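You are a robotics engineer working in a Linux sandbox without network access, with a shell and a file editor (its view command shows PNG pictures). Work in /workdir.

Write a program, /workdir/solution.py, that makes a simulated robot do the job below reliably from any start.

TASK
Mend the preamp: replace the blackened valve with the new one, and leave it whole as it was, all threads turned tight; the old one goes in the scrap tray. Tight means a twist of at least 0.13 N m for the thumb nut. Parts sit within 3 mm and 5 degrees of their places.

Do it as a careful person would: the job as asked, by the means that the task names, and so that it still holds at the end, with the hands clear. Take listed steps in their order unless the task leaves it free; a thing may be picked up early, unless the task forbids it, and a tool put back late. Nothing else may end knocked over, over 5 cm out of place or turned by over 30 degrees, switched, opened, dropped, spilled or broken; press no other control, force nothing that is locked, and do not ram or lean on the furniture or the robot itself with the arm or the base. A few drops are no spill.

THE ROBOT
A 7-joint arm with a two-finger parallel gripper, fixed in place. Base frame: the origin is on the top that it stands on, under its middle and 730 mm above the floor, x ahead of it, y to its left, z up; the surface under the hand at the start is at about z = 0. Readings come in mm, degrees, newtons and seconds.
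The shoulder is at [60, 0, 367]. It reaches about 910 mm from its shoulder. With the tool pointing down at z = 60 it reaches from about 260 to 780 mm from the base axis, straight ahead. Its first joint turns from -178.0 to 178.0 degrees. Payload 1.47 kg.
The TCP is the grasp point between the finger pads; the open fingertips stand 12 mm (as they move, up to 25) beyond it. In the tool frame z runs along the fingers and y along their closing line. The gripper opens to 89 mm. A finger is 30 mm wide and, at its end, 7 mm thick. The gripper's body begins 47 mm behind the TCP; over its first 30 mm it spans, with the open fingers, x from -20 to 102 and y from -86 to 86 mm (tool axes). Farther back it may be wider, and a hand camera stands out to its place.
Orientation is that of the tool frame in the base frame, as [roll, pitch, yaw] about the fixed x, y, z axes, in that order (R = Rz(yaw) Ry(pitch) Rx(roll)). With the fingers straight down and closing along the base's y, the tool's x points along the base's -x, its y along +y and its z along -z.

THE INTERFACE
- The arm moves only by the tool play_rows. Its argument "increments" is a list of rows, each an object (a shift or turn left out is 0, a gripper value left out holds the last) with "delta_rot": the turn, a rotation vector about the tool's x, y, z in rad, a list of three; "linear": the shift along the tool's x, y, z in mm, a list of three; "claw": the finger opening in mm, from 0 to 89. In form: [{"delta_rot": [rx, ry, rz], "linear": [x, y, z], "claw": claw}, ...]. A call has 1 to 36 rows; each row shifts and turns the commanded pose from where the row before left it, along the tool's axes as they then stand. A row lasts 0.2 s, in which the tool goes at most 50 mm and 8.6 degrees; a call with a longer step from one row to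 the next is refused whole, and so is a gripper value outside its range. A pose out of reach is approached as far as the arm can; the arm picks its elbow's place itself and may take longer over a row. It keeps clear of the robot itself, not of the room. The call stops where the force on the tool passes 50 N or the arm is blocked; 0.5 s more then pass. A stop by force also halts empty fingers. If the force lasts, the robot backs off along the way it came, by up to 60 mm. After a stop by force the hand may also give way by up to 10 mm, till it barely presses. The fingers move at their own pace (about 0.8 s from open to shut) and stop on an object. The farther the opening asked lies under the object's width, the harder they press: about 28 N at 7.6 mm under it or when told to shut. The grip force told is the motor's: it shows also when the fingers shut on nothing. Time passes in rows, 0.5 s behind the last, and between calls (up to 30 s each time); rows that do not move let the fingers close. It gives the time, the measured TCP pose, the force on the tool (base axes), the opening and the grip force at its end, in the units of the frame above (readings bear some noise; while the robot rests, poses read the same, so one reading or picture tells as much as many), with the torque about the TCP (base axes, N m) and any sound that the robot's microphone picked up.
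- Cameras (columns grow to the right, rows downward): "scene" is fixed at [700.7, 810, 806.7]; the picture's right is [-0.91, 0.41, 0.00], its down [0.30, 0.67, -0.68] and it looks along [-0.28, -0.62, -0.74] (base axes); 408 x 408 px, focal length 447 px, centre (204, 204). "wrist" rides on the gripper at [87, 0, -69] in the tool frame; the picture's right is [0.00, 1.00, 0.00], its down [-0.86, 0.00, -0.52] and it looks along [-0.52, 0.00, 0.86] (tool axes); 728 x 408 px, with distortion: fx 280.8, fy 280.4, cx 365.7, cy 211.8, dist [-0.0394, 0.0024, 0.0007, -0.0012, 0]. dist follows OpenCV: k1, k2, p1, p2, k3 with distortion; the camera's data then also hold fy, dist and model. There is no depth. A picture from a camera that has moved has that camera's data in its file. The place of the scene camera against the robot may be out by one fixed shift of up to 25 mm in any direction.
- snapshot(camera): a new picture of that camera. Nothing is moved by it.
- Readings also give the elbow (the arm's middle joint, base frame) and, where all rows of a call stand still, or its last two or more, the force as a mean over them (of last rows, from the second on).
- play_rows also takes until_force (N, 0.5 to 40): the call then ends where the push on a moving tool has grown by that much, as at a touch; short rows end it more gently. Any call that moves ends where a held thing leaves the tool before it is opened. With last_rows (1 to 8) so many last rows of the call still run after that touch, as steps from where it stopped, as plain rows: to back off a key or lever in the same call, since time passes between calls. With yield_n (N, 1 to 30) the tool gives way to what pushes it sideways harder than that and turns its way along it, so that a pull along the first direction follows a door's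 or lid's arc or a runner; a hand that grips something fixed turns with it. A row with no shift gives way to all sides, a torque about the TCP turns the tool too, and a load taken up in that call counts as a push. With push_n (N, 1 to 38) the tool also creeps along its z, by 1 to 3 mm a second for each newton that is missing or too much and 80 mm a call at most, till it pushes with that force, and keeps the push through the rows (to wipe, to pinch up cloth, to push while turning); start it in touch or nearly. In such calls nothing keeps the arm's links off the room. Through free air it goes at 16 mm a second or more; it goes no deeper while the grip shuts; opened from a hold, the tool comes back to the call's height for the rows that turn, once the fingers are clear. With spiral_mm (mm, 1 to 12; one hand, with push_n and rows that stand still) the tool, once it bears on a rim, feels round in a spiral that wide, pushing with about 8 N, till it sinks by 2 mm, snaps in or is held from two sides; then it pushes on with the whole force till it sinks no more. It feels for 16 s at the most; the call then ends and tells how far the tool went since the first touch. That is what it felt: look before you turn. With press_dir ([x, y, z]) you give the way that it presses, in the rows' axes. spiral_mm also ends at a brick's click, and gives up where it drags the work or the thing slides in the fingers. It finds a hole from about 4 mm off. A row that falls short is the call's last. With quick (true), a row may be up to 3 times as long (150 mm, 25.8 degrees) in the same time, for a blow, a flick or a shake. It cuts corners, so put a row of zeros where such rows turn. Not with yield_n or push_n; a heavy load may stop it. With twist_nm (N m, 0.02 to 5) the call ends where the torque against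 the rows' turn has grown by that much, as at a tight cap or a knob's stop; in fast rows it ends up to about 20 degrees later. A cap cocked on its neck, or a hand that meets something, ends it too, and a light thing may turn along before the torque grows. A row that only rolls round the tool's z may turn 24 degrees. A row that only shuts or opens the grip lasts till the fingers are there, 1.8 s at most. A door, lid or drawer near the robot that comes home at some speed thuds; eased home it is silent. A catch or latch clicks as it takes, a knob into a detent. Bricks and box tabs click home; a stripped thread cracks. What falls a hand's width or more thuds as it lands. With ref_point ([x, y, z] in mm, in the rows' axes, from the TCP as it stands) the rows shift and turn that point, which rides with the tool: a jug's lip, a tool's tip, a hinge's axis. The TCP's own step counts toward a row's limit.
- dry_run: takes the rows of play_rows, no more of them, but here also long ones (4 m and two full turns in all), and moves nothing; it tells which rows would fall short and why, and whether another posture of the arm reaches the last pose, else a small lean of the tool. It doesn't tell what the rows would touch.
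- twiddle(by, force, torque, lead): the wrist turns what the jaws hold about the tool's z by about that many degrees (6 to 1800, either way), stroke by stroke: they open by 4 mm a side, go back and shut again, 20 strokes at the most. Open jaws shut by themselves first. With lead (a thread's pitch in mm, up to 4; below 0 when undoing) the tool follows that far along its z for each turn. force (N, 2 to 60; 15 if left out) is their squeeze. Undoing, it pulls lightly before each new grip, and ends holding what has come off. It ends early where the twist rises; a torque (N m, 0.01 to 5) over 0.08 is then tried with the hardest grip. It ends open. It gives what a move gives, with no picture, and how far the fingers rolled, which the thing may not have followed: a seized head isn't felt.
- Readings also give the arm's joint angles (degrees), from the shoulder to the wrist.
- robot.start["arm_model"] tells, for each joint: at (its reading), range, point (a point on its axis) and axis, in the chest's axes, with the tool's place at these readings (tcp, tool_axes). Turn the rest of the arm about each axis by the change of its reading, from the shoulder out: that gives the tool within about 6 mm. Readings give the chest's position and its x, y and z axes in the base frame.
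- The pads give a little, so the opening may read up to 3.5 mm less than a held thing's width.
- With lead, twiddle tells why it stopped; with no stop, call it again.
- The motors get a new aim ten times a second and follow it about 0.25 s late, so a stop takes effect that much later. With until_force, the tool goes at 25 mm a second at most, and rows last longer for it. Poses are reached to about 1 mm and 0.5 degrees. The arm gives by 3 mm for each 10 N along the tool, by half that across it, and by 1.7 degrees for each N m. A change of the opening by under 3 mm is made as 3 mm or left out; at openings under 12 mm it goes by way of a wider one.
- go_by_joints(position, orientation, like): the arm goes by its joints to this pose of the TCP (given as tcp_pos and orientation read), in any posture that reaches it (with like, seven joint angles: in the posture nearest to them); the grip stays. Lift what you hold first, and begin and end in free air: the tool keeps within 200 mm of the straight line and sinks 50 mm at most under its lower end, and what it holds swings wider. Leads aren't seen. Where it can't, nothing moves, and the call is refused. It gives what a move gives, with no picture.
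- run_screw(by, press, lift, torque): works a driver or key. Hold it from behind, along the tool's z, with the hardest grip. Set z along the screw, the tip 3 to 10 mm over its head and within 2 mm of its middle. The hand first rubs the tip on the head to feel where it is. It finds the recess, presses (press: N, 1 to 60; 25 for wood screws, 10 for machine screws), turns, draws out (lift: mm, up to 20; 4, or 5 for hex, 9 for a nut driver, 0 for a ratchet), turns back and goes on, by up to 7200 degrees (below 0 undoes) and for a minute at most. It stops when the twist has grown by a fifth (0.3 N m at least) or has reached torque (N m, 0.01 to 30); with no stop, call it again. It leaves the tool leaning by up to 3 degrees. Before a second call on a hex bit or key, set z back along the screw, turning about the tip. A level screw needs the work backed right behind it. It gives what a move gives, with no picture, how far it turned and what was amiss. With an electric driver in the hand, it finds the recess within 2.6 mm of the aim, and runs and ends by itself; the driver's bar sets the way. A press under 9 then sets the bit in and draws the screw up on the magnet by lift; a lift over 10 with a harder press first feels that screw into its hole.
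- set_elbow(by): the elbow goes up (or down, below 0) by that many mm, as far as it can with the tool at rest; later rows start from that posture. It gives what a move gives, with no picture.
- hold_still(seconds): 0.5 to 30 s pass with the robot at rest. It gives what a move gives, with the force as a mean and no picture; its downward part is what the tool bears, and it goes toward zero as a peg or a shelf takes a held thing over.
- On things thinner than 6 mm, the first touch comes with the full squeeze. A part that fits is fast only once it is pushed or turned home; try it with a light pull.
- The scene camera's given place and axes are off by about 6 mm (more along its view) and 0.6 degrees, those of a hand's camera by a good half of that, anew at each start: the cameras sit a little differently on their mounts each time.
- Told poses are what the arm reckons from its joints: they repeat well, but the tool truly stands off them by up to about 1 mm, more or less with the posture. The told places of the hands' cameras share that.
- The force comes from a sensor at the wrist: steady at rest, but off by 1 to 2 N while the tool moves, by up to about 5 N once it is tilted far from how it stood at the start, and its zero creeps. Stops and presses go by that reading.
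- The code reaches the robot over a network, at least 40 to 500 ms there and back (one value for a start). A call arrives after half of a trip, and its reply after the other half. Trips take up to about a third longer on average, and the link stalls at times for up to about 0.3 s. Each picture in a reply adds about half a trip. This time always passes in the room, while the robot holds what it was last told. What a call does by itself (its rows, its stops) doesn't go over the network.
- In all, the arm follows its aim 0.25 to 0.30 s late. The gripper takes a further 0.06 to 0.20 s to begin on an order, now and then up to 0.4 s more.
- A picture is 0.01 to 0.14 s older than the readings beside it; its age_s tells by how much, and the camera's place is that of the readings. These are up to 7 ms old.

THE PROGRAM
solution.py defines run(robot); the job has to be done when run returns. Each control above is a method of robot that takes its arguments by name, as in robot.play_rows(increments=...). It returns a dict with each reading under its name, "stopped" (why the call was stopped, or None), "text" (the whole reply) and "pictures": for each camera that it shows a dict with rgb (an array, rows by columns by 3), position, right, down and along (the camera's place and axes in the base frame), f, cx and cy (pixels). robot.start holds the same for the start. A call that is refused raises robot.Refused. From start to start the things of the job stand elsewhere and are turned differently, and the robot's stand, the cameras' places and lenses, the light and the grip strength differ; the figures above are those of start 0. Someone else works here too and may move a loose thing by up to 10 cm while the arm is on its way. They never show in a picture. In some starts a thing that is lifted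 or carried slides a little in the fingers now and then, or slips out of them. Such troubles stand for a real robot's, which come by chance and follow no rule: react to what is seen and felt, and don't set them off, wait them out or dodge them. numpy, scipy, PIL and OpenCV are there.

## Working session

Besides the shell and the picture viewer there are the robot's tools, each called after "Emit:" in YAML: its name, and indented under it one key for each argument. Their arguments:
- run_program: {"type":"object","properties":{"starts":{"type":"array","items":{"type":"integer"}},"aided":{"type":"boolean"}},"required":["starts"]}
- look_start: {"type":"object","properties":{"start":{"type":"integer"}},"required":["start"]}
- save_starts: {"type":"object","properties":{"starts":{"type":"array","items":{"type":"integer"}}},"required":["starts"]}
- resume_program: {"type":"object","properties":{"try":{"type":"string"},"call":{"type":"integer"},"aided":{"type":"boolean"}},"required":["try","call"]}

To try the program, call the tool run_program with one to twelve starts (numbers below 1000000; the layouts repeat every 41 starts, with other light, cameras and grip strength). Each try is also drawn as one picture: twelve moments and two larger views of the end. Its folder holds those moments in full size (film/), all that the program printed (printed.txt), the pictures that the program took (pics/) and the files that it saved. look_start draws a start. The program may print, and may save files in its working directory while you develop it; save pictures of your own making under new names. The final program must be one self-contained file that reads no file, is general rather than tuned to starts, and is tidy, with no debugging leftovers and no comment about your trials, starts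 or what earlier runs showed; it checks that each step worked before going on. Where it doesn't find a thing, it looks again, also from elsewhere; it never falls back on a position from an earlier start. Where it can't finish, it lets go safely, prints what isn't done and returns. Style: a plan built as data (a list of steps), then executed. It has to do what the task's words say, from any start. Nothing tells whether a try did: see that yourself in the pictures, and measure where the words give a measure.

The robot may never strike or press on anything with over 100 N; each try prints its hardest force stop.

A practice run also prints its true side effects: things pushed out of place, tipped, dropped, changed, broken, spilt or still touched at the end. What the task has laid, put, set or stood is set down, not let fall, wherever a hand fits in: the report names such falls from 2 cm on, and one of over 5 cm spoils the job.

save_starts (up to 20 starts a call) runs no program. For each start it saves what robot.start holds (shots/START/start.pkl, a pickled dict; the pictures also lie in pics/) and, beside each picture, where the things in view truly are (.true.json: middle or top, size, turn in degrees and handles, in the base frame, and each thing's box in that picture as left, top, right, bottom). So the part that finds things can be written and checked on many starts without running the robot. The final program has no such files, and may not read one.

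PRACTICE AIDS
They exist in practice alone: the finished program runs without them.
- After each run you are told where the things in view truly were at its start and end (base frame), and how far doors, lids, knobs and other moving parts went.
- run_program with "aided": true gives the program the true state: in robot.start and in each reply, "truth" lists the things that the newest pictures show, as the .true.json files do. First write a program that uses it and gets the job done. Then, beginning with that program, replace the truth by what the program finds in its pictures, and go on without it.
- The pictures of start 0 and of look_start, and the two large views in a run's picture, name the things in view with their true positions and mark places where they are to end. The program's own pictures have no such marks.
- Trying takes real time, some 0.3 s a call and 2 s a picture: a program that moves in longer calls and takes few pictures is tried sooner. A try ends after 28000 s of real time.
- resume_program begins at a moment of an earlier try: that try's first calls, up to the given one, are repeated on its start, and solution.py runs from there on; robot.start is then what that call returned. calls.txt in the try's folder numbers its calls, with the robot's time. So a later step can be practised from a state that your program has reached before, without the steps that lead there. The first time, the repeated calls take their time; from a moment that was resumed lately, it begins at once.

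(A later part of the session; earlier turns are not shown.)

```bash
cd /workdir && cat src/30_hand.py src/16_bench.py
```

```text
# ------------------------------------------------------------------- handling

HOVER, CRUISE = 45.0, 230.0
AROUND = np.arange(0, 360, 15.0)

# Rounds of views over the bench: bearing from the mat's, radius, lean and height.
SURVEYS = (((25, 420, 30, 390), (5, 570, 20, 390), (-15, 420, 30, 390)),
           ((-10, 640, 25, 330), (25, 640, 25, 330), (45, 430, 15, 390), (5, 380, 5, 390)))


def grips_from_above(height, azimuths):
    return [(0.0, Pose(UP * height, downward(angle))) for angle in azimuths]


def low_grips(part, stations, azimuths, leans, rolls):
    """Grips, at some stations along a low part's x, with which the hand just clears the bench."""
    hands = np.vstack([hand_skin(gap) for gap in (part.width, part.opening)])
    grips = []
    for station, angle, lean, roll in product(stations, azimuths, leans, rolls):
        axes = turn("z", angle) @ turn("x", roll) @ downward(0, lean)
        pose = Pose(vec(station, 0, 0) - axes @ vec(-6 * np.sign(lean), 0, 15), axes)
        skew = 0 if part.posture is NUT_FLAT else wrap(2 * angle) / 2
        cost = (skew / 25) ** 2 + (roll / 12) ** 2 + ((station - stations[0]) / 35) ** 2 + abs(lean - leans[0]) / 60
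        grips.append((cost, pose.raised(2.5 - pose(hands)[:, 2].min())))
    return grips


class Handler:
    """Looking, travelling, picking up and setting down."""

    def __init__(self, robot):
        self.arm, self.bench = Arm(robot), Bench()
        self.chain = self.arm.chain
        self.headed_for, self.shunned = self.arm.aim, []
        self.bearing = self.mat_bearing(View(robot.start["pictures"]["scene"]))

    # Looking

    def look(self):
        view = self.arm.look()
        if self.bench.held:
            view.blinds.append((self.bench.held.model, view.tool @ self.bench.grasp))
        return view

    def mat_bearing(self, view):
        """The bearing of the cutting mat, round which the job lies; None if the view doesn't show it."""
        points = view.at_height(np.argwhere(green_pixels(view))[:, ::-1], 0.0)
        points = points[self.chain.radius(points) < 950]
        return self.chain.bearing(np.median(points, 0)) if len(points) > 1000 else None

    def view_from_above(self, bearing, radius, lean, height):
        pose = Pose(self.chain.foot + heading(bearing) * radius + UP * height, downward(bearing, lean))
        self.arm.swing(pose, self.chain.solve([pose])[0][0])
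        return self.look()

    def survey(self):
        """Find all loose things and map the bench, from as many places as that takes."""
        arm, bench = self.arm, self.bench
        arm.go(self.chain.overhead(arm.aim, 330), claw=None if bench.held else 0)
        start = self.chain.bearing(arm.aim.p)
        for offset in (0, -60, 60, -120, 120):
            if self.bearing is None:
                self.bearing = self.mat_bearing(self.view_from_above(np.clip(start + offset, -170, 170), 430, 30, 390))
        if self.bearing is None:
            raise Failed("the cutting mat is not to be seen")
        span = np.arange(-1000, 1000, 6)
        spots = grid(span, span, 0)
        spots = spots[(np.abs(self.chain.radius(spots) - 570) < 380) &
                      (unit(spots - self.chain.foot) @ heading(self.bearing + 5) > 0.25)]
        views, missing = [], bench.loose()
        for places in SURVEYS:
            views += [self.view_from_above(self.bearing + offset, *place) for offset, *place in places]
            bench.wood = wood_hues(views)
            if bench.wood is None:
                continue
            sight = Sight(views, bench.wood)
            missing = [part for part in missing if not (part.pose and bench.confirm(part, sight, spots))]
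            if bench.tray.pose and bench.tray not in missing:
                bench.note_scrapped(sight)
            missing = [part for part in missing if part in bench.parts and
                       not (self.look_around(part) if part.pose and bench.ground and places is SURVEYS[0]
                            else bench.spot(part, sight, spots))]
            if not missing:
                bench.ground = Ground(sight, bench.things())
                return
        self.bearing = None if bench.wood is None else self.bearing
        raise Failed("can't find the " + ", the ".join(part.name for part in missing))

    def look_around(self, part):
        """Look closely, from several sides, round the place where a part was; tell whether it is there."""
        centre = part.pose.p * (1, 1, 0) + UP * DECK
        poses = [Pose(centre, downward(self.chain.bearing(centre) + angle, lean)).backed(CRUISE - 20)
                 for angle, lean in ((0, 0), (90, 15), (-90, 15), (150, 0), (-150, 0), (0, 30))]
        for pose, cost in zip(poses, self.rate(poses, self.arm.gap, self.load(), way=0 * UP)):
            if cost < np.inf:
                self.travel(pose)
                if self.bench.confirm(part, Sight([self.look()], self.bench.wood)):
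                    return True
        return False

    def confirm(self, part, view):
        if not self.bench.confirm(part, Sight([view], self.bench.wood)):
            raise Failed(f"the {part.name} isn't where it was")

    def inspect(self, part):
        """Look down on a loose part, past whatever is held, bring its pose up to date and return the sight."""
        arm, bench = self.arm, self.bench
        skin = part.pose(part.model.skin(20))
        turns = list(product(np.arange(-150, 181, 30), (0, 25)))
        poses = [Pose(part.pose(part.model.middle), downward(azimuth(arm.aim.R[:, 0]) + angle, lean)).backed(CRUISE - 20)
                 for angle, lean in turns]
        hidden = [sum(model.hides(other.local(pose(arm.camera.p)), other.local(skin)).mean()
                      for model, other in bench.things([part, bench.tray])) for pose in poses]
        costs = self.rate(poses, arm.gap, self.load(), way=0 * UP) + np.abs(turns) @ (0.002, 0.015) + 3 * vec(*hidden)
        self.travel(poses[costs.argmin()])
        view = self.look()
        self.confirm(part, view)
        return Sight([view], bench.wood)

    def check_grasp(self, view, height=None):
        """Bring the held part's place in the jaws up to date, at the height that it is felt to have; it may slip."""
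        bench = self.bench
        held, slides, slack = view.tool @ bench.grasp, (0, 4, -4, 8, -8), IN_JAWS
        if height is not None:
            held, slack = held.raised(height - held.p[2]), slack * (1, 1, 0.01, 1, 1, 1)
        pads = view.tool.backed(-15)

        def slipped(swings, freedom):
            slips = sorted(product(slides, slides if height is None else (0,), swings), key=np.linalg.norm)
            guesses = [pads @ Pose(vec(x, 0, z), turn("y", swing)) @ pads.inv() @ held for x, z, swing in slips]
            return best_fit([view], bench.held.model, guesses, slack * (1, 1, 1, 1, freedom, 1), pads.R)

        pose, match = slipped((0,), 0.02)
        if match < 0.65:
            swung = slipped((0, 7, -7, 14, -14), 1)
            pose, match = swung if swung[1] > 0.8 else (pose, match)
        if match < 0.45:
            raise Failed(f"the {bench.held.name} doesn't sit well in the jaws")
        bench.grasp = view.tool.inv() @ pose

    def check_held(self):
        """Make sure that what should be in the jaws still is."""
        part = self.bench.held
        if part and (self.arm.gap < part.width - 6 or self.arm.lost):
            part.lay(self.arm.pose @ self.bench.grasp)
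            self.bench.held = None
            raise Failed(f"the {part.name} slipped out of the jaws")

    # Travelling

    def clearance(self, poses, gap, load=None, but=()):
        """For each tool pose, how far the hand and its load (points in the tool frame) are from obstacles."""
        hand = hand_skin(gap)
        skin = hand if load is None else np.vstack([hand, load])
        points = np.array([pose(skin) for pose in poses])
        gaps = [self.bench.distance(points, but), 10 * points[:, :len(hand), 2]]
        rims = np.vstack([pose(model.rims) for model, pose in self.bench.things(but)] + [-1000 * UP])
        rims = np.array([pose.local(rims) for pose in poses])
        return np.hstack(gaps + [solid.distance(rims) for solid in hand_bulk(gap)]).min(1)

    def rate(self, poses, gap, load=None, but=(), way=None):
        """What it costs to come down to each tool pose: much near obstacles and limits, endless beyond them."""
        joints, ease = self.chain.solve(poses)
        costs, able = np.full(len(poses), np.inf), np.flatnonzero(ease > 0.08)
        if len(able):
            near = [poses[i] for i in able]
            hover = [pose.backed(HOVER) if way is None else pose.shifted(way) for pose in near]
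            high = [self.chain.overhead(pose, CRUISE) for pose in hover]
            between = [Pose((a.p + b.p) / 2, a.R) for a, b in zip(hover, high)]
            room = np.min([self.clearance(stage, gap, load, but) for stage in (near, hover, between, high)], 0)
            ease = np.min([ease[able], self.chain.solve(hover)[1], self.chain.solve(high)[1]], 0)
            cost = 3 * np.maximum(1 - room / 22, 0) ** 2 + 3 * np.maximum(1 - ease / 0.6, 0) ** 2
            cost += np.abs(joints[able] - self.arm.joints).max(1) / 1000
            for bad in self.shunned:
                cost += [2 * (np.linalg.norm(pose.p - bad.p) < 40 and np.linalg.norm(pose.R - bad.R) < 0.4) for pose in hover]
            costs[able] = np.where((room > 2.4) & (ease > 0.08), cost, np.inf)
        return costs

    def load(self):
        return self.bench.grasp(self.bench.held.model.skin(15)) if self.bench.held else None

    def travel(self, goal, claw=None):
        """Go to a pose by way of a height at which nothing is in the way."""
        arm, chain = self.arm, self.chain
        self.headed_for, gap = goal, max(arm.gap, claw or 0)
        for height in (CRUISE - 50, CRUISE, 310, 390):
            start, end = chain.overhead(arm.aim, height), chain.overhead(goal, height)
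            first = chain.descend(start.p[None], start.R[None], arm.joints[None])[0][0]
            last = chain.solve([end])[0][0]
            places, axes, _ = chain.forward(np.linspace(first, last, 24))
            if self.clearance(list(map(Pose, places, axes)), gap, self.load()).min() > 30:
                break
        if start.p[2] > arm.aim.p[2]:
            self.go(start)
        try:
            arm.swing(end, last)
        finally:
            self.check_held()
        if claw and abs(claw - arm.gap) > 2:
            arm.grip(claw)
        if np.linalg.norm(goal.p - end.p) > 0 and self.touch(goal, force=10, step=5):
            raise Failed("the hand met something on its way down")

    def go(self, *goals, **options):
        try:
            self.arm.go(*goals, **options)
        finally:
            self.check_held()

    def touch(self, goal, force=3.0, step=2.0):
        touched = self.arm.touch(goal, force, step)
        self.check_held()
        return touched

    # Picking up

    def approach(self, part, grips, also=0, limit=np.inf):
        """Hover over the best of some grips on a part, and return it; None if none of them will do.

        grips are (cost, tool pose) in the part's level frame, or in its home if it is fitted.
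        The part is looked at from there, and followed if it isn't where it was.
        """
        bench = self.bench
        watched = bench.preamp if part.fitted else part

        def frame_now():
            return bench.home(part) if part.fitted else part.place

        for _ in range(4):
            before, posture = frame_now(), part.posture
            poses = [before @ grip for _, grip in grips]
            costs = np.array([cost for cost, _ in grips]) + self.rate(poses, part.opening, but=[watched]) + also
            if costs.min() >= limit:
                return None
            grip = grips[costs.argmin()][1]
            self.travel((before @ grip).backed(HOVER), claw=part.opening)
            self.confirm(watched, self.look())
            after = frame_now()
            if part.posture is not posture:
                raise Failed(f"the {part.name} doesn't lie as it did")
            if np.linalg.norm(after.p - before.p) < 12 and abs(wrap(after.yaw - before.yaw)) < 10:
                return after @ grip
        raise Failed(f"the {part.name} keeps moving")

    def come_down(self, part, grip):
        """Go from a hover to the grip on a part."""
        self.go(grip.backed(HOVER - 12))
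        if self.touch(grip, force=6, step=4):
            self.go(grip.backed(HOVER))
            raise Failed(f"the fingers met something at the {part.name}")

    def shut_on(self, part):
        self.arm.grip(0)
        if not -5 < self.arm.gap - part.width < 3.5:
            raise Failed(f"the jaws missed the {part.name}")

    def close_on(self, part, grip):
        self.come_down(part, grip)
        self.shut_on(part)

    def hold(self, part, pose):
        """Note that a part, which was at a pose, is now held, centred and squared by the jaws."""
        grasp = self.arm.pose.inv() @ pose
        axis = grasp.R[:, 2]
        waist = grasp.p + axis * ((vec(0, 0, 15) - grasp.p) @ axis)
        square = frame(axis * (1, 0, 1), grasp.R[:, 0]) @ grasp.R.T
        self.bench.held = part
        self.bench.grasp = Pose(waist * (1, 0, 1) + square @ (grasp.p - waist), square @ grasp.R)
        self.bench.set_fitted(part, False)

    def pick_up(self, part, grips, also=0, limit=np.inf):
        """Pick up a loose part; tell whether any of the grips would do."""
        grip = self.approach(part, grips, also, limit)
        if grip is None:
            return False
        self.close_on(part, grip)
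        self.hold(part, part.pose)
        self.go(grip.raised(10), step=5)
        self.go(grip.backed(HOVER))
        return True

    def seize(self, part):
        """Pick up a loose part in any way."""
        leans = (0, 18, -18, 35, -35)
        if part.posture is NUT_FLAT:
            grips = [(cost + abs(aside) / 15, grip @ Pose(vec(aside, 0, 0)))
                     for cost, grip in low_grips(part, (0,), AROUND, leans, (0,)) for aside in (0, 9)
                     if not aside or grip.tilt > 179]
        elif part.posture is GUARD_FLAT:
            grips = low_grips(part, (0, 25, -25, 50, -50), (0, 180), leans, (0, 12, -12))
        elif part.posture is STANDING:
            grips = [(abs(lean) / 40, Pose(UP * 48, downward(angle, lean)).backed(18))
                     for angle, lean in product(AROUND, leans)]
        else:
            skews = [end + skew for end in (0, 180) for skew in range(-45, 46, 15)]
            grips = low_grips(part, (42,), skews, leans, (0, 10, -10, 20, -20))
        if not self.pick_up(part, grips):
            raise Failed(f"the {part.name} lies out of reach")

    def fetch(self, part, grips, also=0):
        """Pick up a loose part by one of some grips; if it lies badly for all of them, first lay it elsewhere."""
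        costs = np.array([cost for cost, _ in grips]) + also
        if self.pick_up(part, grips, also, limit=costs.min() + 2):
            return
        self.seize(part)
        self.put_aside(grips[costs.argmin()][1])
        if not self.pick_up(part, grips, also):
            raise Failed(f"the {part.name} lies out of reach")

    # Setting down

    def resting(self, spot, axes, floor=0.0):
        """The tool pose with these axes at which the held part just rests on a floor, with its middle over a spot."""
        load = self.load() @ axes.T
        middle = (load.min(0) + load.max(0)) / 2
        return Pose(vec(spot[0] - middle[0], spot[1] - middle[1], floor - load[:, 2].min()), axes)

    def free_places(self, turns, count=250):
        """Some tool poses, each with one of these axes, that set the held part on roomy bare bench, and their costs."""
        bench, opening = self.bench, self.bench.held.opening
        span = np.arange(-900, 900, 15)
        spots = grid(span, span, 0)
        spots = spots[(bench.ground.room_at(spots) > 20) & (np.abs(self.chain.radius(spots) - 490) < 180)]
        fingers = grid((-15, 15), (-opening / 2 - 8, opening / 2 + 8), 20)
        options = []
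        for axes in turns:
            over = self.resting(0 * UP, axes)
            feet = spots[:, None] + over(np.vstack([self.load()[::3], fingers])) * (1, 1, 0) + UP * 5
            room = np.minimum(bench.ground.room_at(feet), bench.distance(feet)).min(1)
            costs = 4 * np.maximum(1 - room / 40, 0) ** 2 + np.linalg.norm(spots - bench.preamp.pose.p, axis=1) / 1000
            if bench.new in bench.loose():
                costs += np.maximum(1 - np.linalg.norm(feet - bench.new.pose.p, axis=2).min(1) / 130, 0)
            best = np.argsort(costs)[:count // len(turns)]
            options += [(costs[i], over.shifted(spots[i])) for i in best if room[i] > 6]
        if not options:
            raise Failed(f"there is no room to set the {bench.held.name} down")
        costs, poses = zip(*options)
        return poses, costs + self.rate(poses, opening, self.load(), way=UP * HOVER)

    def release(self):
        """Let go of the held part where it rests, and draw back from it."""
        arm, bench = self.arm, self.bench
        self.go(arm.aim.raised(0.5))
        part, bench.held = bench.held, None
        part.lay(arm.pose @ bench.grasp)
        arm.grip(part.opening)
        arm.go(arm.aim.backed(HOVER), step=15)

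    def set_down(self, goal):
        """Lower the held part from above a tool pose till it rests, and let go of it."""
        if self.touch(goal.raised(9), force=5, step=5) or not self.touch(goal.raised(-9)):
            self.go(goal.raised(HOVER))
            raise Failed(f"the {self.bench.held.name} doesn't come to rest where it should")
        self.release()

    def put_aside(self, next_grip=None):
        """Set whatever is held on the bare bench, if need be where a next grip on it is easy."""
        bench, part = self.bench, self.bench.held
        if not part:
            return
        posture, axes = part.postures[0], bench.grasp.R.T
        if STANDING in part.postures:
            if -bench.grasp.R[2, 2] > np.cos(np.radians(45)):
                posture = STANDING
            else:
                axes = frame(vec(1, 0, 0), UP) @ frame(bench.grasp.R[:, 2], -UP).T
        poses, costs = self.free_places([turn("z", angle) @ axes for angle in AROUND])
        if next_grip:
            costs += self.rate([posture.place(pose @ bench.grasp) @ next_grip for pose in poses], part.opening)
        if np.isinf(costs.min()):
            raise Failed(f"there is no room to set the {part.name} down")
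        goal = poses[costs.argmin()]
        self.travel(goal.raised(HOVER))
        like, seen = Sight([self.look()], bench.wood).each(BENCH, goal(self.load()) * (1, 1, 0))
        if (seen - like).sum() > 0.4 * seen.sum() + 3:
            raise Failed(f"the place for the {part.name} isn't free")
        self.set_down(goal)


@dataclass(eq=False)
class Part:
    """A thing of the job.  It is fitted at its home in the preamp, held, or loose at its pose."""
    name: str
    model: Model
    postures: list
    width: float = 0.0
    home: Pose = None
    fitted: bool = False
    pose: Pose = None
    posture: Posture = None
    undone: float = 0.0

    @property
    def opening(self):
        """How far the jaws open for it."""
        return self.width + 16

    @property
    def place(self):
        return self.posture.place(self.pose)

    def lay(self, pose):
        """Note that it lies on the bench under a pose, upright if that is."""
        self.posture = self.postures[-1 if pose.tilt < 45 else 0]
        place = self.posture.place(pose)
        self.pose = flat_pose(place.p, place.yaw) @ self.posture.offset


class Bench:
    """What is known of the things on the bench and in the hand."""

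    def __init__(self):
        self.preamp = Part("preamp", None, [])
        self.tray = Part("scrap tray", tray_model(), [TRAY_FLAT])
        self.guard = Part("guard", guard_model(), [GUARD_FLAT], 44, Pose(UP * GUARD_TOP), True)
        self.nuts = [Part(f"{name} thumb nut", nut_model(), [NUT_FLAT], 19, Pose(vec(x, 0, GUARD_TOP)), True)
                     for name, x in (("left", -STUD), ("right", STUD))]
        self.old = Part("blackened valve", valve_model(50.2, 13.4), [LYING, STANDING], 27.6, None, True)
        self.new = Part("new valve", valve_model(46.0, 12.0), [LYING, STANDING], 27.6)
        self.parts = [self.preamp, self.tray, self.guard, *self.nuts, self.old, self.new]
        self.held = self.grasp = self.wood = self.ground = None
        self.set_fitted(self.guard, True)

    def set_fitted(self, part, fitted):
        """Note that a part is in the preamp or out of it, which changes the preamp's shape."""
        part.fitted = fitted
        empty = [] if self.old.fitted or self.new.fitted else [np.sign(self.old.home.p[0])]
        self.preamp.model = preamp_model(self.guard.fitted, [np.sign(n.home.p[0]) for n in self.nuts if n.fitted], empty)
        self.preamp.postures = [preamp_posture(self.guard.fitted)]

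    def home(self, part):
        """Where a part sits when it is fitted."""
        return flat_pose(self.preamp.pose(part.home.p), self.preamp.pose.yaw, self.preamp.pose(part.home.p)[2])

    def loose(self):
        return [part for part in self.parts if not part.fitted and part is not self.held]

    def note_scrapped(self, sight):
        """If the old valve is loose and something of its size is seen in the tray, count it as part of the tray."""
        if self.old in self.loose() and self.tray_is_filled(sight):
            self.parts.remove(self.old)
            self.tray.model = tray_model().box(-30, 30, -52, 52, 0, TRAY_FLOOR + 2 * BASE_RADIUS)

    def tray_is_filled(self, sight):
        inside = grid(np.arange(-36, 37, 4), np.arange(-56, 57, 4), TRAY_FLOOR + BASE_RADIUS)
        red, seen = sight.each(("red",), self.tray.pose(inside))
        return (seen - red > 0.8).sum() > 0.12 * max(seen.sum(), len(inside))

    def things(self, but=()):
        return [(part.model, part.pose) for part in self.loose() if part.pose is not None and part not in but]

    def distance(self, points, but=()):
        """How far points lie from all obstacles but some parts."""
        return np.min([self.ground.distance(points)] +
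                      [model.distance(pose.local(points)) for model, pose in self.things(but)], 0)

    def shows(self, part, pose, sight):
        """Whether a part at this pose would stand clear of the other things, and be in sight past them."""
        core, things = pose((part.model.skin(20) + part.model.middle) / 2), self.things([part])
        if any((model.distance(other.local(core)) < 1).mean() > 0.25 for model, other in things):
            return False
        hidden = [[model.hides(other.local(view.camera.p), other.local(core), grow=1) for model, other in things]
                  for view in sight.views]
        return not things or np.any(hidden, 1).mean(1).min() < 0.7

    def supports(self, part, spots):
        """Some spots on the bench; for a part that may have been dropped, also those on top of other things."""
        levels = [spots]
        for model, pose in self.things([part]) if part.width and part.pose else []:
            x, y, _ = pose.local(spots).T
            levels += [spots[(x > low[0]) & (x < high[0]) & (y > low[1]) & (y < high[1])] + UP * pose(high)[2]
                       for low, high in model.boxes]
        return np.vstack(levels)

    def sightings(self, part, postures, sight, spots):
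        """The postures and level frames that a part's colours suggest at some spots, the likeliest first."""
        found, spots = [], self.supports(part, spots)
        for posture in postures:
            for score, place in sight.search(posture.looks, spots, posture.turns):
                if score > 0.5 and self.shows(part, place @ posture.offset, sight):
                    if part.pose:
                        score -= min(np.linalg.norm((part.pose.p - place.p)[:2]), 100) / 1000
                        if part in (self.guard, self.tray) and place.R[:, 0] @ part.pose.R[:, 0] < 0:
                            place = place @ flat_pose(0 * UP, 180)
                        if posture.slack is ROUND_ON_BENCH:
                            place = Pose(place.p, turn("z", part.pose.yaw))
                    found.append((score, posture, place))
        return [entry[1:] for entry in sorted(found, key=lambda entry: -entry[0])]

    def spot(self, part, sight, spots):
        """Look for a loose part, in its usual posture, at some spots by its colours; tell whether it is there."""
        for posture, place in self.sightings(part, part.postures[:1], sight, spots):
            part.pose, part.posture = place @ posture.offset, posture
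            return True
        return False

    def guesses(self, part, sight, spots):
        """How a loose part may lie, as posture, slack and poses: as it did, back on its home, or at other spots."""
        yield part.posture, part.posture.slack, [part.place @ part.posture.offset]
        if part.home and np.linalg.norm((self.home(part).p - part.pose.p)[:2]) < 40:
            yield part.postures[-1], NEAR_HOME, [self.home(part).raised(z) for z in (4, 8, 12, 0)]
        if spots is None:
            around = np.arange(-140, 141, 4)
            spots = grid(around, around, 0) + part.pose.p * (1, 1, 0)
        for posture, place in self.sightings(part, part.postures, sight, spots):
            yaws = (0,) if posture.slack is ROUND_ON_BENCH else (0, 6, -6)
            yield posture, posture.slack, [place @ flat_pose((x, y), yaw) @ posture.offset
                                           for y, x, yaw in product((0, 3, -3), (0, 4, -4, 8, -8), yaws)]

    def confirm(self, part, sight, spots=None):
        """Bring a loose part's pose up to date by its edges; tell whether it is near there, or at one of some spots."""
        best, found, enough = 0.55, None, 0.75 if part is self.preamp else 0.9
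        for posture, slack, poses in self.guesses(part, sight, spots):
            pose, match = best_fit(sight.views, part.model, poses, slack)
            if match > best and self.shows(part, pose, sight):
                best, found = match, (pose, posture)
            if best > enough:
                break
            enough = 0.75
        if found:
            part.pose, part.posture = found
        return found is not None
```

```bash
cd /workdir && cat src/20_arm.py src/12_things.py
```

```text
# ----------------------------------------------------------------------- arm

class Chain:
    """The arm's kinematics, for many poses at once, with the elbow kept upright."""

    DRIVEN = [0, 1, 3, 4, 5, 6]
    LEVER, WRIST, EASY_REACH = 300.0, 240.0, 700.0

    def __init__(self, start):
        model = start["arm_model"]
        chest = Pose(vec(*start["chest position"]), np.array(start["chest axes"]).T)
        self.at = np.array(model["at"])
        self.low, self.high = np.array(model["range"]).T
        self.points, self.axes = chest(model["point"]), unit(np.array(model["axis"]) @ chest.R.T)
        self.tool = chest @ Pose(vec(*model["tcp"]), np.array(model["tool_axes"]).T)
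        self.shoulder, self.foot = self.points[1], self.points[1] * (1, 1, 0)

    def forward(self, joints):
        """The tool's places, its axes and the Jacobians at these joint angles."""
        R, shift = np.tile(np.eye(3), (len(joints), 1, 1)), np.zeros((len(joints), 3))
        axes, points = [], []
        for axis, point, angle in zip(self.axes, self.points, np.radians(joints - self.at).T):
            axes.append(R @ axis)
            points.append(R @ point + shift)
            swing = turn_by(axes[-1] * angle[:, None])
            R, shift = swing @ R, np.einsum("nij,nj->ni", swing, shift - points[-1]) + points[-1]
        p = R @ self.tool.p + shift
        columns = [np.hstack([np.cross(a, p - b), a * self.LEVER]) for a, b in zip(axes, points)]
        return p, R @ self.tool.R, np.stack(columns, -1)

    def descend(self, p, R, joints):
        """Damped Newton steps from these joint angles toward the poses."""
        joints = np.array(joints, float)
        for _ in range(30):
            at, axes, jacobian = self.forward(joints)
            twist = Rotation.from_matrix(R @ axes.transpose(0, 2, 1)).as_rotvec()
            miss = np.hstack([p - at, twist * self.LEVER])
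            J = jacobian[:, :, self.DRIVEN]
            step = np.linalg.solve(J.transpose(0, 2, 1) @ J + 20 * np.eye(6),
                                   np.einsum("nij,ni->nj", J, miss)[..., None])[..., 0]
            joints[:, self.DRIVEN] += np.degrees(step / np.maximum(np.abs(step).max(1, keepdims=True) / 0.4, 1))
        joints[:, [4, 6]] = wrap(joints[:, [4, 6]])
        room = np.minimum(joints - self.low, self.high - joints).min(1)
        agility = np.linalg.svd(J, compute_uv=False)[:, -1]
        ease = np.min([room / 25, agility / 60, (joints[:, 1] + 60) / 30], 0).clip(0, 1)
        return joints, np.where(np.linalg.norm(miss, axis=1) < 0.5, ease, 0)

    def solve(self, poses):
        """Joint angles for each pose and their ease, from 0 (out of reach) to 1."""
        p, R = np.array([pose.p for pose in poses]), np.array([pose.R for pose in poses])
        wrist = p - self.WRIST * R[:, :, 2] - self.shoulder
        seed = np.tile(vec(0, 10, 0, 100, 0, 60, 0), (len(poses), 1))
        seed[:, 0] = np.degrees(np.arctan2(wrist[:, 1], wrist[:, 0]))
        spare = self.forward(seed)[1].transpose(0, 2, 1) @ R
        seed[:, 6] = np.degrees(np.arctan2(spare[:, 1, 0] - spare[:, 0, 1], spare[:, 0, 0] + spare[:, 1, 1]))
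        return self.descend(p, R, seed)

    def overhead(self, pose, height):
        """The pose raised to a height, and drawn in as far as that needs."""
        pose = pose.raised(max(height - pose.p[2], 0))
        wrist = pose.backed(self.WRIST).p - self.shoulder
        excess = np.hypot(*wrist[:2]) - np.sqrt(max(self.EASY_REACH ** 2 - wrist[2] ** 2, 0))
        return pose.shifted(-heading(azimuth(wrist)) * max(excess, 0))

    def radius(self, p):
        return np.linalg.norm((p - self.shoulder)[..., :2], axis=-1)

    def bearing(self, p):
        return azimuth(p - self.shoulder)


class Arm:
    """The robot's controls, with a record of the pose that it was last told to take."""

    GIVE = vec(0.2, 0.2, 0.45)  # mm for each newton, with the tool upright

    def __init__(self, robot):
        self.robot, self.chain = robot, Chain(robot.start)
        self.note(robot.start)
        self.aim = self.pose
        self.mount = np.zeros(6)
        self.camera = self.pose.inv() @ View(robot.start["pictures"]["wrist"]).told

    def call(self, control, **arguments):
        try:
            self.note(control(**arguments))
        except self.robot.Refused as refusal:
            raise Failed(f"the robot refused: {refusal}") from None

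    def note(self, reply):
        self.pose = Pose(vec(*reply["tcp_pos"]),
                         Rotation.from_euler("xyz", reply["orientation"], degrees=True).as_matrix())
        self.joints, self.force = vec(*reply["joint angles"]), vec(*reply["wrist_force"])
        self.gap, self.text, self.stopped = reply["finger_gap"], reply["text"], reply["stopped"]
        self.lost = "left the" in (self.stopped or "")

    def play(self, poses, claw=None, **options):
        """Play a row for each pose, carrying over what rounding leaves; tell whether nothing stopped the arm."""
        rows, here = [], self.aim
        for pose in poses:
            shift, twist = here.local(pose.p).round(1), turn_between(here.R, pose.R).round(3)
            rows.append({"linear": shift.tolist(), "delta_rot": twist.tolist()})
            here = here.nudged(np.r_[shift, twist])
        if claw is not None:
            rows[0]["claw"] = float(claw)
        for first in range(0, len(rows), 36):
            self.call(self.robot.play_rows, increments=rows[first:first + 36], **options)
            if self.stopped:
                self.aim = self.pose
                return False
        self.aim = here
        return True

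    def move(self, *goals, step=40.0, rest=0, **options):
        """Go in straight lines through some poses, and rest for some rows; tell whether nothing stopped the arm."""
        poses = []
        for start, goal in zip((self.aim, *goals), goals):
            way = np.r_[start.local(goal.p), turn_between(start.R, goal.R)]
            count = int(max(np.linalg.norm(way[:3]) / step, np.linalg.norm(way[3:]) / np.radians(8))) + 1
            poses += [start.nudged(way * (i + 1) / count) for i in range(count)]
        return self.play(poses + poses[-1:] * rest, **options)

    def go(self, *goals, **options):
        """A move through free air."""
        if not self.move(*goals, **options):
            raise Failed(f"the arm was stopped on its way: {self.stopped}")

    def touch(self, goal, force=3.0, step=2.0):
        """Go gently toward a pose; tell whether something was met on the way."""
        start, way = self.aim, unit(goal.p - self.aim.p)
        if self.move(goal, step=step, until_force=force):
            return False
        self.aim = Pose(start.p + way * ((self.pose.p - start.p) @ way), goal.R)
        return True

    def settle(self, goal):
        """Go to a pose in free air, and take out most of what the readings still show of a miss."""
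        self.go(goal, step=10)
        for _ in range(2):
            miss = goal.p - self.pose.p
            if np.linalg.norm(miss * (1, 1, 0.5)) < 0.7:
                break
            self.aim = self.aim.shifted(-0.6 * miss)
            self.go(goal)

    def roll(self, degrees, advance=0.0, **options):
        """Roll about the tool's axis while advancing along it."""
        count = int(abs(degrees) / 23.5) + 1
        way = vec(0, 0, advance, 0, 0, np.radians(degrees))
        return self.play([self.aim.nudged(way * (i + 1) / count) for i in range(count)], **options)

    def grip(self, opening):
        self.play([self.aim], claw=opening)

    def press(self, force, **options):
        """Push along the tool's axis for a second or more, then let up; tell whether something snapped home."""
        self.play([self.aim] * 5, push_n=force, **options)
        heard = self.text
        for _ in range(4):
            if np.linalg.norm(self.force) > 3.5:
                self.go(self.aim.shifted(self.GIVE * self.force))
                heard += self.text
        self.aim = self.pose
        return "snap" in heard

    def twiddle(self, degrees, torque):
        """Turn a nut on by up to some degrees; tell whether the twist rose to the torque."""
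        self.call(self.robot.twiddle, by=degrees, torque=torque, lead=PITCH, force=30)
        self.aim = self.pose
        return "rose to the torque" in self.text

    def swing(self, goal, joints):
        """Go to a pose by the joints, in stages if the way bends much, and by rows if that is refused."""
        places, axes, _ = self.chain.forward(np.linspace(self.joints, joints, 13))
        way = list(map(Pose, places, axes))
        if np.linalg.norm(places[6] - places[::12].mean(0)) > 140 or places[6, 2] < places[::12, 2].min() - 25:
            self.swing(way[6], (self.joints + joints) / 2)
            return self.swing(goal, joints)
        try:
            self.call(self.robot.go_by_joints, position=goal.p.tolist(), like=joints.tolist(),
                      orientation=Rotation.from_matrix(goal.R).as_euler("xyz", degrees=True).tolist())
            self.aim = self.pose if self.stopped else goal
        except Failed:
            self.move(*way[1:-1], goal)
        if self.stopped or np.linalg.norm(self.pose.p - goal.p) > 10:
            raise Failed(f"the arm didn't get there: {self.stopped}")

    def look(self):
        """A view from the hand camera, placed by the tool's readings, with which its own data don't quite agree."""
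        self.call(self.robot.hold_still, seconds=0.5)
        view = View(self.robot.snapshot(camera="wrist")["pictures"]["wrist"], self.mount)
        view.tool, view.told = self.pose, self.pose @ self.camera
        view.blinds.append((hand_model(self.gap), view.tool))
        return view


# ------------------------------------------------------------------ the parts

# The preamp's frame lies on the bench midway between its studs, with y toward its back.
STUD, SOCKET = 82.0, 30.0
DECK, SOCKET_TOP, GUARD_TOP, STUD_TOP = 33.0, 36.0, 105.4, 115.0
GUARD_HEIGHT, GUARD_RIM, NUT_HEIGHT, PITCH = 10.1, 12.0, 13.0, 0.8
PIN, BASE_HEIGHT, BASE_RADIUS, GLASS_RADIUS, VALVE_TOP = 12.0, 19.0, 14.85, 13.8, 62.0
TRAY_FLOOR, TRAY_RIM = 4.0, 25.0


def nut_model():
    """A thumb nut, from the middle of its underside."""
    return (Model().ring(0, 0, NUT_HEIGHT, 9.45).ring(0, 0, 0.1, 9.45).ring(0, 0, NUT_HEIGHT, 2.57, 10)
            .drum(0, 0, 0, NUT_HEIGHT, 9.45).outline(0, 0, 0, NUT_HEIGHT, 9.45, 4))


def guard_model():
    """The guard, from the middle of its top."""
    model = Model().oblong(-96, 96, -22, 22, 0, 6).box(-96, 96, -22, 22, -GUARD_HEIGHT, 0)
    for side in (-1, 1):
        model.line((-96, 22 * side, -GUARD_HEIGHT), (96, 22 * side, -GUARD_HEIGHT), 6)
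        for x in (11 * side, 33 * side, 55 * side):
            model.oblong(x - 2.5, x + 2.5, -13, 13, 0, 5)
    return model


def valve_model(cap_height, cap_radius):
    """A valve, from the middle of its base's underside, with z toward its top and its stripe at -y."""
    return (Model().ring(0, 0, 0, BASE_RADIUS, 40).ring(0, 0, BASE_HEIGHT, BASE_RADIUS, 24)
            .ring(0, 0, cap_height, cap_radius, 36).drum(0, 0, -PIN, 0, 9.5)
            .drum(0, 0, 0, BASE_HEIGHT, BASE_RADIUS).drum(0, 0, BASE_HEIGHT, 56, cap_radius)
            .outline(0, 0, 0, BASE_HEIGHT, BASE_RADIUS, 10).outline(0, 0, 23, 46, GLASS_RADIUS, 6))


def tray_model():
    """The scrap tray, from the middle of its underside."""
    model = Model().box(-42, 42, -64, 64, 0, TRAY_FLOOR - 2)
    for side in (-1, 1):
        model.line((45 * side, -56, TRAY_RIM), (45 * side, 56, TRAY_RIM))
        model.line((-34, 67.5 * side, TRAY_RIM), (34, 67.5 * side, TRAY_RIM))
        model.box(*sorted(side * vec(41, 46)), -68, 68, 0, TRAY_RIM)
        model.box(-46, 46, *sorted(side * vec(63, 68)), 0, TRAY_RIM)
    return model


def preamp_model(guard=False, nuts=(), empty=()):
    """The preamp with or without its guard; nuts and empty sockets are named by their sides."""
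    model = Model().oblong(-98, 98, -37, 73, DECK, 6).box(-98, 98, -37, 73, 0, DECK)
    model.box(-39, 39, 40, 71, DECK, 75)
    for side in (-1, 1):
        x = SOCKET * side
        model.oblong(x - 18, x + 18, -18, 18, SOCKET_TOP - 0.1)
        model.loop([(x, -18.7, DECK), (x - 3, -24.5, DECK), (x + 3, -24.5, DECK)], 3)
        model.drum(STUD * side, 0, DECK, 103, 5.4).outline(STUD * side, 0, DECK, 103, 5.4, 8)
        model.drum(STUD * side, 0, 103, STUD_TOP, 2.2)
        if side in empty:
            model.oblong(x - 11, x + 11, -11, 11, SOCKET_TOP)
            for across in (-5.75, 5.75):
                model.ring(x + across, -5.8, SOCKET_TOP, 2.0, 8).ring(x + across, 5.73, SOCKET_TOP, 1.5, 8)
        else:
            model.drum(x, 0, SOCKET_TOP, SOCKET_TOP + VALVE_TOP, 16)
        if side in nuts:
            model.add(nut_model(), vec(STUD * side, 0, GUARD_TOP))
    return model.add(guard_model(), UP * GUARD_TOP) if guard else model


# ------------------------------------------------------------ colour searches

# Hues (see View.hues) against those of the bench's wood: their middle and their spread.
MATERIALS = {
    "wood": ((0.0, -0.01, -0.15), (0.055, 0.065, 0.6)),
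    "mat": ((-0.52, 0.02, -0.6), (0.22, 0.1, 0.6)),
    "cloth": ((-0.27, 0.32, -0.4), (0.1, 0.1, 0.4)),
    "paper": ((-0.07, 0.14, -0.1), (0.06, 0.06, 0.5)),
    "beech": ((0.11, -0.13, -0.3), (0.07, 0.08, 0.6)),
    "cream": ((-0.05, 0.07, 0.0), (0.05, 0.06, 0.55)),
    "steel": ((-0.11, 0.22, -0.2), (0.07, 0.07, 0.35)),
    "black": ((-0.08, 0.2, -1.1), (0.13, 0.14, 0.55)),
    "red": ((0.8, 0.03, -1.0), (0.35, 0.2, 0.8)),
    "brass": ((0.1, -0.7, -0.1), (0.2, 0.35, 1.0)),
    "brown": ((0.13, 0.1, -1.2), (0.15, 0.13, 0.55)),
    "glass": ((-0.1, 0.14, -0.6), (0.16, 0.12, 0.8)),
}
BENCH = ("wood", "mat")


def green_pixels(view):
    """Where the green cutting mat shows, under any light."""
    red, blue, _ = view.hues.transpose(2, 0, 1)
    return ndimage.binary_opening((red < -0.17) & (blue < 0) & (view.clear > 0.5), iterations=2)


def wood_hues(views):
    """The hues of the bench's wood: the commonest near those that the mat's own suggest."""
    mat = np.vstack([view.hues[green_pixels(view)] for view in views])
    if len(mat) < 2000:
        return None
    hues = np.vstack([view.hues[view.clear > 0.5][::7] for view in views])
    wood = np.median(mat, 0) + (0.55, -0.03, 0.6)
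    for _ in range(8):
        weight = np.exp(-(((hues - wood) / (0.04, 0.04, 0.2)) ** 2).sum(1)) + 1e-12
        wood = weight @ hues / weight.sum()
    return wood


class Sight:
    """Some views together, read as materials."""

    def __init__(self, views, wood):
        self.views, self.wood, self.images = views, wood, {}

    def image(self, view, materials):
        """How much each pixel looks like one of the materials, beside whether it is clear."""
        if (id(view), materials) not in self.images:
            hues = view.hues - self.wood.astype(np.float32)
            far = np.min([(((hues - np.float32(MATERIALS[name][0])) / np.float32(MATERIALS[name][1])) ** 2).sum(2)
                          for name in materials], 0)
            self.images[id(view), materials] = np.dstack([view.clear / (1 + far ** 3), view.clear])
        return self.images[id(view), materials]

    def each(self, materials, points):
        """For each view and point: the likeness to the materials, and whether the point is in view."""
        both = np.array([view.sample(self.image(view, materials), view.project(points)) for view in self.views])
        return both[..., 0], both[..., 1]

    def share(self, materials, points):
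        """The mean likeness over the views and over the points' last axis; low where little is in view."""
        like, seen = self.each(materials, points)
        return like.sum((0, -1)) / np.maximum(seen.sum((0, -1)), 0.7 * points.shape[-2])

    def score(self, looks, places):
        """How well a thing's looks fit at each of some places (x, y, yaw, z), from 0 to 1."""
        x0, y0, yaw, z0 = places.T[..., None]
        cos, sin = np.cos(np.radians(yaw)), np.sin(np.radians(yaw))
        total = 0
        for materials, weight, points in looks:
            x, y, z = points.T
            share = self.share(materials, np.dstack([x0 + cos * x - sin * y, y0 + sin * x + cos * y, z0 + z]))
            if materials is BENCH:
                share[places[:, 3] > 0] = 0.6
            total = total + abs(weight) * np.log(0.05 + 0.95 * (share if weight > 0 else 1 - share))
        return np.exp(total / sum(abs(weight) for _, weight, _ in looks))

    def search(self, looks, spots, turns=36, count=5):
        """The best few places for a thing, as (score, pose), with its first patch over one of the spots."""
        materials, _, points = looks[0]
        anchor = points.mean(0)
        likeness = self.share(materials, spots[:, None] + grid((-3, 3), (-3, 3), anchor[2]))
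        spots = spots[np.argsort(-likeness)[:min(600, (likeness > 0.15).sum())]]
        if not len(spots):
            return []
        places = np.vstack([np.insert(spots - turn("z", yaw) @ anchor * (1, 1, 0), 2, yaw, 1)
                            for yaw in np.arange(turns) * 360 / turns])
        scores, found = self.score(looks, places), []
        steps = np.array(list(product(*[(0, -1, 1)] * 3, (0,))))
        while len(found) < count and scores.max() > 0.1:
            best = places[scores.argmax()]
            scores[scores.argmax()] = 0
            for size in (3, 3, 2, 2, 1, 1, 0.5):
                near = best + steps * size
                tried = self.score(looks, near)
                best = near[tried.argmax()]
            scores[np.linalg.norm((places - best) * (1, 1, 0, 1), axis=1) < 30] = 0
            found.append((float(tried.max()), flat_pose(best, *best[2:])))
        return sorted(found, key=lambda entry: -entry[0])


# A thing's looks are patches: their materials, their weight (below 0: anything else) and their points.

@dataclass(eq=False)
class Posture:
    """A way for a thing to lie: its looks in a level frame on the bench, and its own frame in that one."""
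    looks: list
    offset: Pose
    slack: np.ndarray
    turns: int = 36

    def place(self, pose):
        """The level frame in which a thing at this pose lies: on the bench, or on top of another thing."""
        level = pose @ self.offset.inv()
        return flat_pose(level.p, level.yaw, level.p[2] * (level.p[2] > 3))


def preamp_posture(guard):
    looks = [(("steel",), 1, grid((-31, -10, 10, 31), (47, 55, 63), 73)),
             (("steel",), -0.7, border(46, 22, 73) + (0, 55, 0)),
             (("cream",), 1, grid((-91, -68, 68, 91), (42, 66), DECK)),
             (("cream",), 0.5, grid((-91, -62, 0, 62, 91), (-31,), DECK)),
             (("cream",), -0.5, border(112, 69, DECK / 2) + (0, 18, 0))]
    looks += [(("black",), 1, grid((-90, -66, -22, 22, 66, 90), (-17, 17), GUARD_TOP))] * guard
    return Posture(looks, Pose(0 * UP), NEAR_BENCH)


TRAY_FLAT = Posture([(("red",), 0.1, grid((22, 30), (44, 52), TRAY_FLOOR)),
                     (("red",), 1, grid((-30, 0, 30), (-50, -17, 17, 50), TRAY_FLOOR)),
                     (("red",), 1, border(41, 63, TRAY_RIM - 5)),
                     (("red",), -1, border(51, 73, TRAY_RIM - 5))], Pose(0 * UP), ON_BENCH)
GUARD_FLAT = Posture([(("black",), 1, grid((-22, 0, 22), (-16, 0, 16), GUARD_HEIGHT)),
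                      (("black",), 1, grid((-91, -68, -44, 44, 68, 91), (-18, 18), GUARD_HEIGHT)),
                      (BENCH, 1, border(106, 33, GUARD_HEIGHT / 2))], Pose(UP * GUARD_HEIGHT), NEAR_BENCH)
NUT_FLAT = Posture([(("brass",), 1, circle(6.2, NUT_HEIGHT, 8)),
                    (("brass",), -0.7, circle(15, NUT_HEIGHT - 3, 12)),
                    (BENCH, 0.5, circle(24, NUT_HEIGHT / 2, 12))], Pose(0 * UP), ROUND_ON_BENCH, 1)
STANDING = Posture([(("black", "glass", "steel"), 1, circle(7, PIN + VALVE_TOP - 3, 8)),
                    (("black", "glass", "steel", "brown"), 1,
                     np.vstack([circle(7, PIN + z, 4) for z in (3, 15, 30, 45)])),
                    (BENCH, 1, circle(30, 40, 12))], Pose(UP * PIN), ROUND_ON_BENCH, 1)
LYING = Posture([(("brown",), 1.3, grid((4, 9.5, 15), (-9, 0, 9), 15)),
                 (("glass", "black"), 1, grid((28, 37, 46, 54), (-4, 4), 15)),
                 (("brown",), -0.5, grid((-10, 30, 40), (-9, 9), 15)),
                 (BENCH, 1, border(50, 26, 8) + (25, 0, 0))],
                Pose(UP * 15, frame(vec(1, 0, -0.03), UP)), vec(0.5, 5, 5, 0.2, 0.01, 1e-4))


def soundness(view, pose):
    """Two signs of a sound valve: the light that comes through its glass, and the glitter of its mirrored top."""
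    facing = azimuth(pose.local(view.camera.p))
    wall = [heading(facing + angle) * GLASS_RADIUS + UP * z for angle in range(-60, 61, 15) for z in range(24, 42, 3)]
    top = np.vstack([circle(radius, VALVE_TOP - radius ** 2 / 25, 16) for radius in (2, 4, 6, 8)])
    wall, top = (np.log(view.colours(pose(points)).mean(1) + 6) for points in (wall, top))
    return vec(np.median(wall), top.std())


def stripe_angle(view, pose):
    """By how much a valve is turned from a pose, told by the pale stripe on its base; None if that isn't seen."""
    outward = circle(1, 0, 360) @ turn("z", 90)
    points = pose(outward[:, None] * BASE_RADIUS + np.arange(4, 15, 2)[:, None] * UP)
    light = np.log(view.colours(points).mean(2) + 6).mean(1)
    facing = outward @ unit(pose.local(view.camera.p) * (1, 1, 0))
    band = (light - np.maximum(np.roll(light, 16), np.roll(light, -16))) * (facing > 0.5)
    peak = band.argmax()
    if band[peak] * facing[peak] < 0.35:
        return None
    near = peak + np.arange(-14, 15)
    weight = np.maximum(light[near % 360] - (light[peak] - 0.7 * band[peak]), 0)
    return wrap(float(near @ weight / weight.sum()))
```

```bash
cd /workdir && ls runs | tail -12; cat dev/ctx; cat dev/tr; cat runs/039_start9/printed.txt | head -20; W=190 dev/ctx 039 9 'FAIL\|slipped' 40 6 1
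```

```text
038_start18
038_start4
038_start6
038_start9
039_start1
039_start11
039_start14
039_start15
039_start16
039_start2
039_start8
039_start9
#!/bin/bash
# ctx run start pattern before after [nth]
grep -v 'search\|^$' /workdir/runs/$1_start$2/trace.txt | grep -B$4 -A$5 -m${6:-1} "$3" | tail -n $(($4+$5+1)) | sed -e 's/stopped in row \([0-9]*\): the force on the tool changed.*/touch@\1/' -e "s/{'until_force': \([0-9.]*\)}/uf\1/" -e 's/, /,/g' -e 's/  */ /g' -e 's/; the commanded pose is now the measured one//' | uniq | cut -c1-${W:-150}
#!/bin/bash
# tr run start from-pattern count
sed -n "/$3/,\$p" /workdir/runs/$1_start$2/trace.txt | grep -v 'survey\|travel<\|^$' | sed -e 's/stopped in row \([0-9]*\): the force on the tool changed by as much as was asked.*/touch@\1/' -e "s/{'until_force': \(.*\)}/uf\1/" -e 's/, /,/g' -e 's/  */ /g' | uniq | cut -c1-${5:-170} | head -${4:-40}
Trying to take off the right thumb nut: the right thumb nut slipped out of the jaws.
Trying to take off the right thumb nut: the right thumb nut slipped out of the jaws.
Trying to take off the right thumb nut: the right thumb nut slipped out of the jaws.
Trying to take off the right thumb nut: the right thumb nut slipped out of the jaws.
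Not done: take off the right thumb nut; take off the guard; tell which valve is blackened; pull the blackened valve; lay the blackened valve in the scrap tray; fit the new valve; put the guard back; screw on the left thumb nut; screw on the right thumb nut; slide the preamp back; look the work over.
#102 162.30 grip<unscrew<remove_nut [586.1,279.5,133.5] az 177.90 q7 -134 F [0.4,-0.3,-0.2] Mz -0.01 gap 35.20 
#103 165.70 roll<roll_to<unscrew [585.9,279.6,133.5] az -122.40 q7 135 F [0.2,-0.4,-0.2] Mz -0.01 gap 35.20 
#104 166.60 settle<roll_to<unscrew [586.3,279.8,133.7] az -122.20 q7 135 F [0.3,-0.5,0.0] Mz -0.01 gap 35.20 
#105 167.90 grip<shut_on<unscrew [586.2,279.8,133.8] az -122.20 q7 135 F [0.0,-0.2,0.3] Mz -0.01 gap 19.50 
#106 171.10 roll<unscrew<remove_nut [586.3,279.7,134.6] az 177.80 q7 -134 F [0.1,-0.7,0.0] Mz 0.01 gap 19.50 
#107 172.40 grip<unscrew<remove_nut [586.3,279.7,134.6] az 177.90 q7 -134 F [0.3,-0.4,0.0] Mz -0.01 gap 34.40 
#108 175.60 roll<roll_to<unscrew [586.2,279.7,134.4] az -122.40 q7 134 F [0.3,-0.5,-0.6] Mz -0.01 gap 34.40 
#109 176.40 settle<roll_to<unscrew [586.2,279.6,134.4] az -122.00 q7 134 F [0.0,-0.2,-0.1] Mz -0.01 gap 34.40 
#110 177.70 grip<shut_on<unscrew [586.1,279.7,134.4] az -122.00 q7 134 F [-0.5,-0.2,0.3] Mz -0.01 gap 20.00 
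#111 180.90 roll<unscrew<remove_nut [586.1,279.5,135.1] az 178.10 q7 -134 F [-0.2,-0.6,0.2] Mz 0.02 gap 20.00 
#112 181.90 grip<unscrew<remove_nut [586.1,279.5,135.1] az 178.10 q7 -134 F [0.2,-0.5,0.0] Mz 0.00 gap 34.70 
#113 185.30 roll<roll_to<unscrew [585.8,279.8,134.5] az -122.30 q7 135 F [-0.2,-0.3,-0.4] Mz -0.01 gap 34.70 
#114 186.20 settle<roll_to<unscrew [585.8,279.8,134.7] az -122.10 q7 134 F [0.4,-0.7,0.1] Mz -0.01 gap 34.70 
#115 187.40 grip<shut_on<unscrew [586.0,279.6,134.8] az -122.10 q7 134 F [0.3,-0.3,-0.2] Mz -0.03 gap 19.20 
#116 190.70 roll<unscrew<remove_nut [586.2,279.6,135.6] az 178.10 q7 -134 F [-0.1,-0.3,0.2] Mz 0.00 gap 19.20 
#117 191.90 grip<unscrew<remove_nut [586.2,279.6,135.5] az 178.10 q7 -134 F [0.4,-0.3,0.2] Mz -0.01 gap 35.20 
#118 195.40 roll<roll_to<unscrew [586.0,279.9,135.7] az -122.10 q7 135 F [0.2,-0.1,0.2] Mz -0.02 gap 35.20 
#119 196.20 settle<roll_to<unscrew [586.5,279.6,135.6] az -122.00 q7 135 F [0.4,-0.3,0.0] Mz -0.01 gap 35.20 
#120 197.40 grip<shut_on<unscrew [586.2,279.8,135.6] az -122.00 q7 135 F [-0.5,0.5,0.4] Mz -0.01 gap 19.50 
#121 200.70 roll<unscrew<remove_nut [586.2,279.2,136.5] az 177.90 q7 -134 F [0.4,0.0,-0.1] Mz -0.02 gap 19.50 
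#122 201.90 grip<unscrew<remove_nut [586.3,279.3,136.5] az 177.90 q7 -134 F [0.1,0.0,0.0] Mz -0.02 gap 34.70 
#123 205.30 roll<roll_to<unscrew [586.5,279.5,136.4] az -122.00 q7 134 F [0.4,-0.1,0.2] Mz -0.01 gap 34.70 
#124 206.10 settle<roll_to<unscrew [586.6,279.6,136.4] az -121.80 q7 134 F [0.5,-0.5,0.4] Mz -0.02 gap 34.70 
#125 207.40 grip<shut_on<unscrew [586.4,279.7,136.5] az -121.80 q7 134 F [-0.3,0.1,0.1] Mz -0.02 gap 20.00 
#126 210.60 roll<unscrew<remove_nut [586.5,279.4,137.1] az 178.00 q7 -134 F [0.4,-0.7,-0.3] Mz -0.02 gap 20.00 
#127 211.60 grip<unscrew<remove_nut [586.5,279.4,137.1] az 178.00 q7 -134 F [0.1,-0.4,-0.1] Mz -0.01 gap 34.70 
#128 215.10 roll<roll_to<unscrew [586.5,279.3,136.7] az -122.10 q7 135 F [0.5,-0.3,0.2] Mz -0.02 gap 34.70 
#129 215.90 settle<roll_to<unscrew [586.5,279.5,136.7] az -122.00 q7 135 F [0.4,-0.2,-0.3] Mz -0.01 gap 34.70 
#130 217.40 grip<shut_on<unscrew [586.1,279.7,136.7] az -122.00 q7 135 F [-1.2,-0.2,0.2] Mz -0.02 gap 19.20 
#131 220.60 roll<unscrew<remove_nut [586.2,279.4,137.5] az 178.10 q7 -134 F [-0.4,-0.4,-0.1] Mz 0.00 gap 19.20 
#132 221.90 grip<unscrew<remove_nut [586.2,279.5,137.5] az 178.10 q7 -134 F [0.6,-0.4,-0.3] Mz -0.01 gap 35.20 
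#133 225.10 roll<roll_to<unscrew [586.4,279.5,137.8] az -122.30 q7 135 F [1.0,-0.7,-0.3] Mz -0.01 gap 35.20 
#134 225.90 settle<roll_to<unscrew [586.1,279.7,137.4] az -121.90 q7 135 F [0.2,-0.4,-0.5] Mz -0.01 gap 35.20 
#135 227.20 grip<shut_on<unscrew [586.1,279.8,137.4] az -121.90 q7 135 F [0.1,-0.5,0.0] Mz 0.00 gap 19.50 
#136 230.40 roll<unscrew<remove_nut [586.0,279.7,137.8] az 178.20 q7 -134 F [0.2,-0.5,-0.5] Mz -0.01 gap 19.50 
#137 232.10 unscrew<remove_nut [586.3,279.6,142.1] az 177.90 q7 -134 F [0.3,-0.4,-0.5] Mz -0.01 gap 19.50 
 hold [-0. 0. 27.5] [180. 0. 0.]
#138 233.10 unscrew<remove_nut [586.2,279.3,145.6] az 178.00 q7 -134 F [0.7,-0.5,-0.7] Mz -0.01 gap 19.50 
#139 234.40 unscrew<remove_nut [586.3,279.5,168.1] az 177.90 q7 -135 F [0.3,-0.2,-0.3] Mz -0.01 gap 15.20 
#140 235.60 travel<_travel<put_aside [586.1,279.6,169.8] az 178.00 q7 -135 F [0.5,-0.2,-0.4] Mz -0.02 gap 0.00 STOP stopped in row 1: the held thing left the tool 
 FAILED the arm was stopped on its way: stopped in row 1: the held thing left the tool
 FAILED the right thumb nut slipped out of the jaws
#141 236.80 grip<get_clear<recover [586.1,279.5,169.8] az 178.00 q7 -135 F [0.5,-0.4,-0.4] Mz -0.02 gap 30.10 
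#142 239.50 touch<touch<get_clear uf15 [586.3,279.3,215.2] az 178.00 q7 -136 F [0.3,-0.5,-0.3] Mz -0.01 gap 30.10 
#143 240.70 survey<recover [585.9,279.8,329.7] az 178.00 q7 -139 F [0.5,-0.1,-0.4] Mz -0.01 gap 0.00 
#144 244.40 swing<_swing<view_from_above [377.4,274.8,390.1] az 41.00 q7 -1 F [0.7,0.5,-0.7] Mz -0.02 gap 0.00 
#146 look
```

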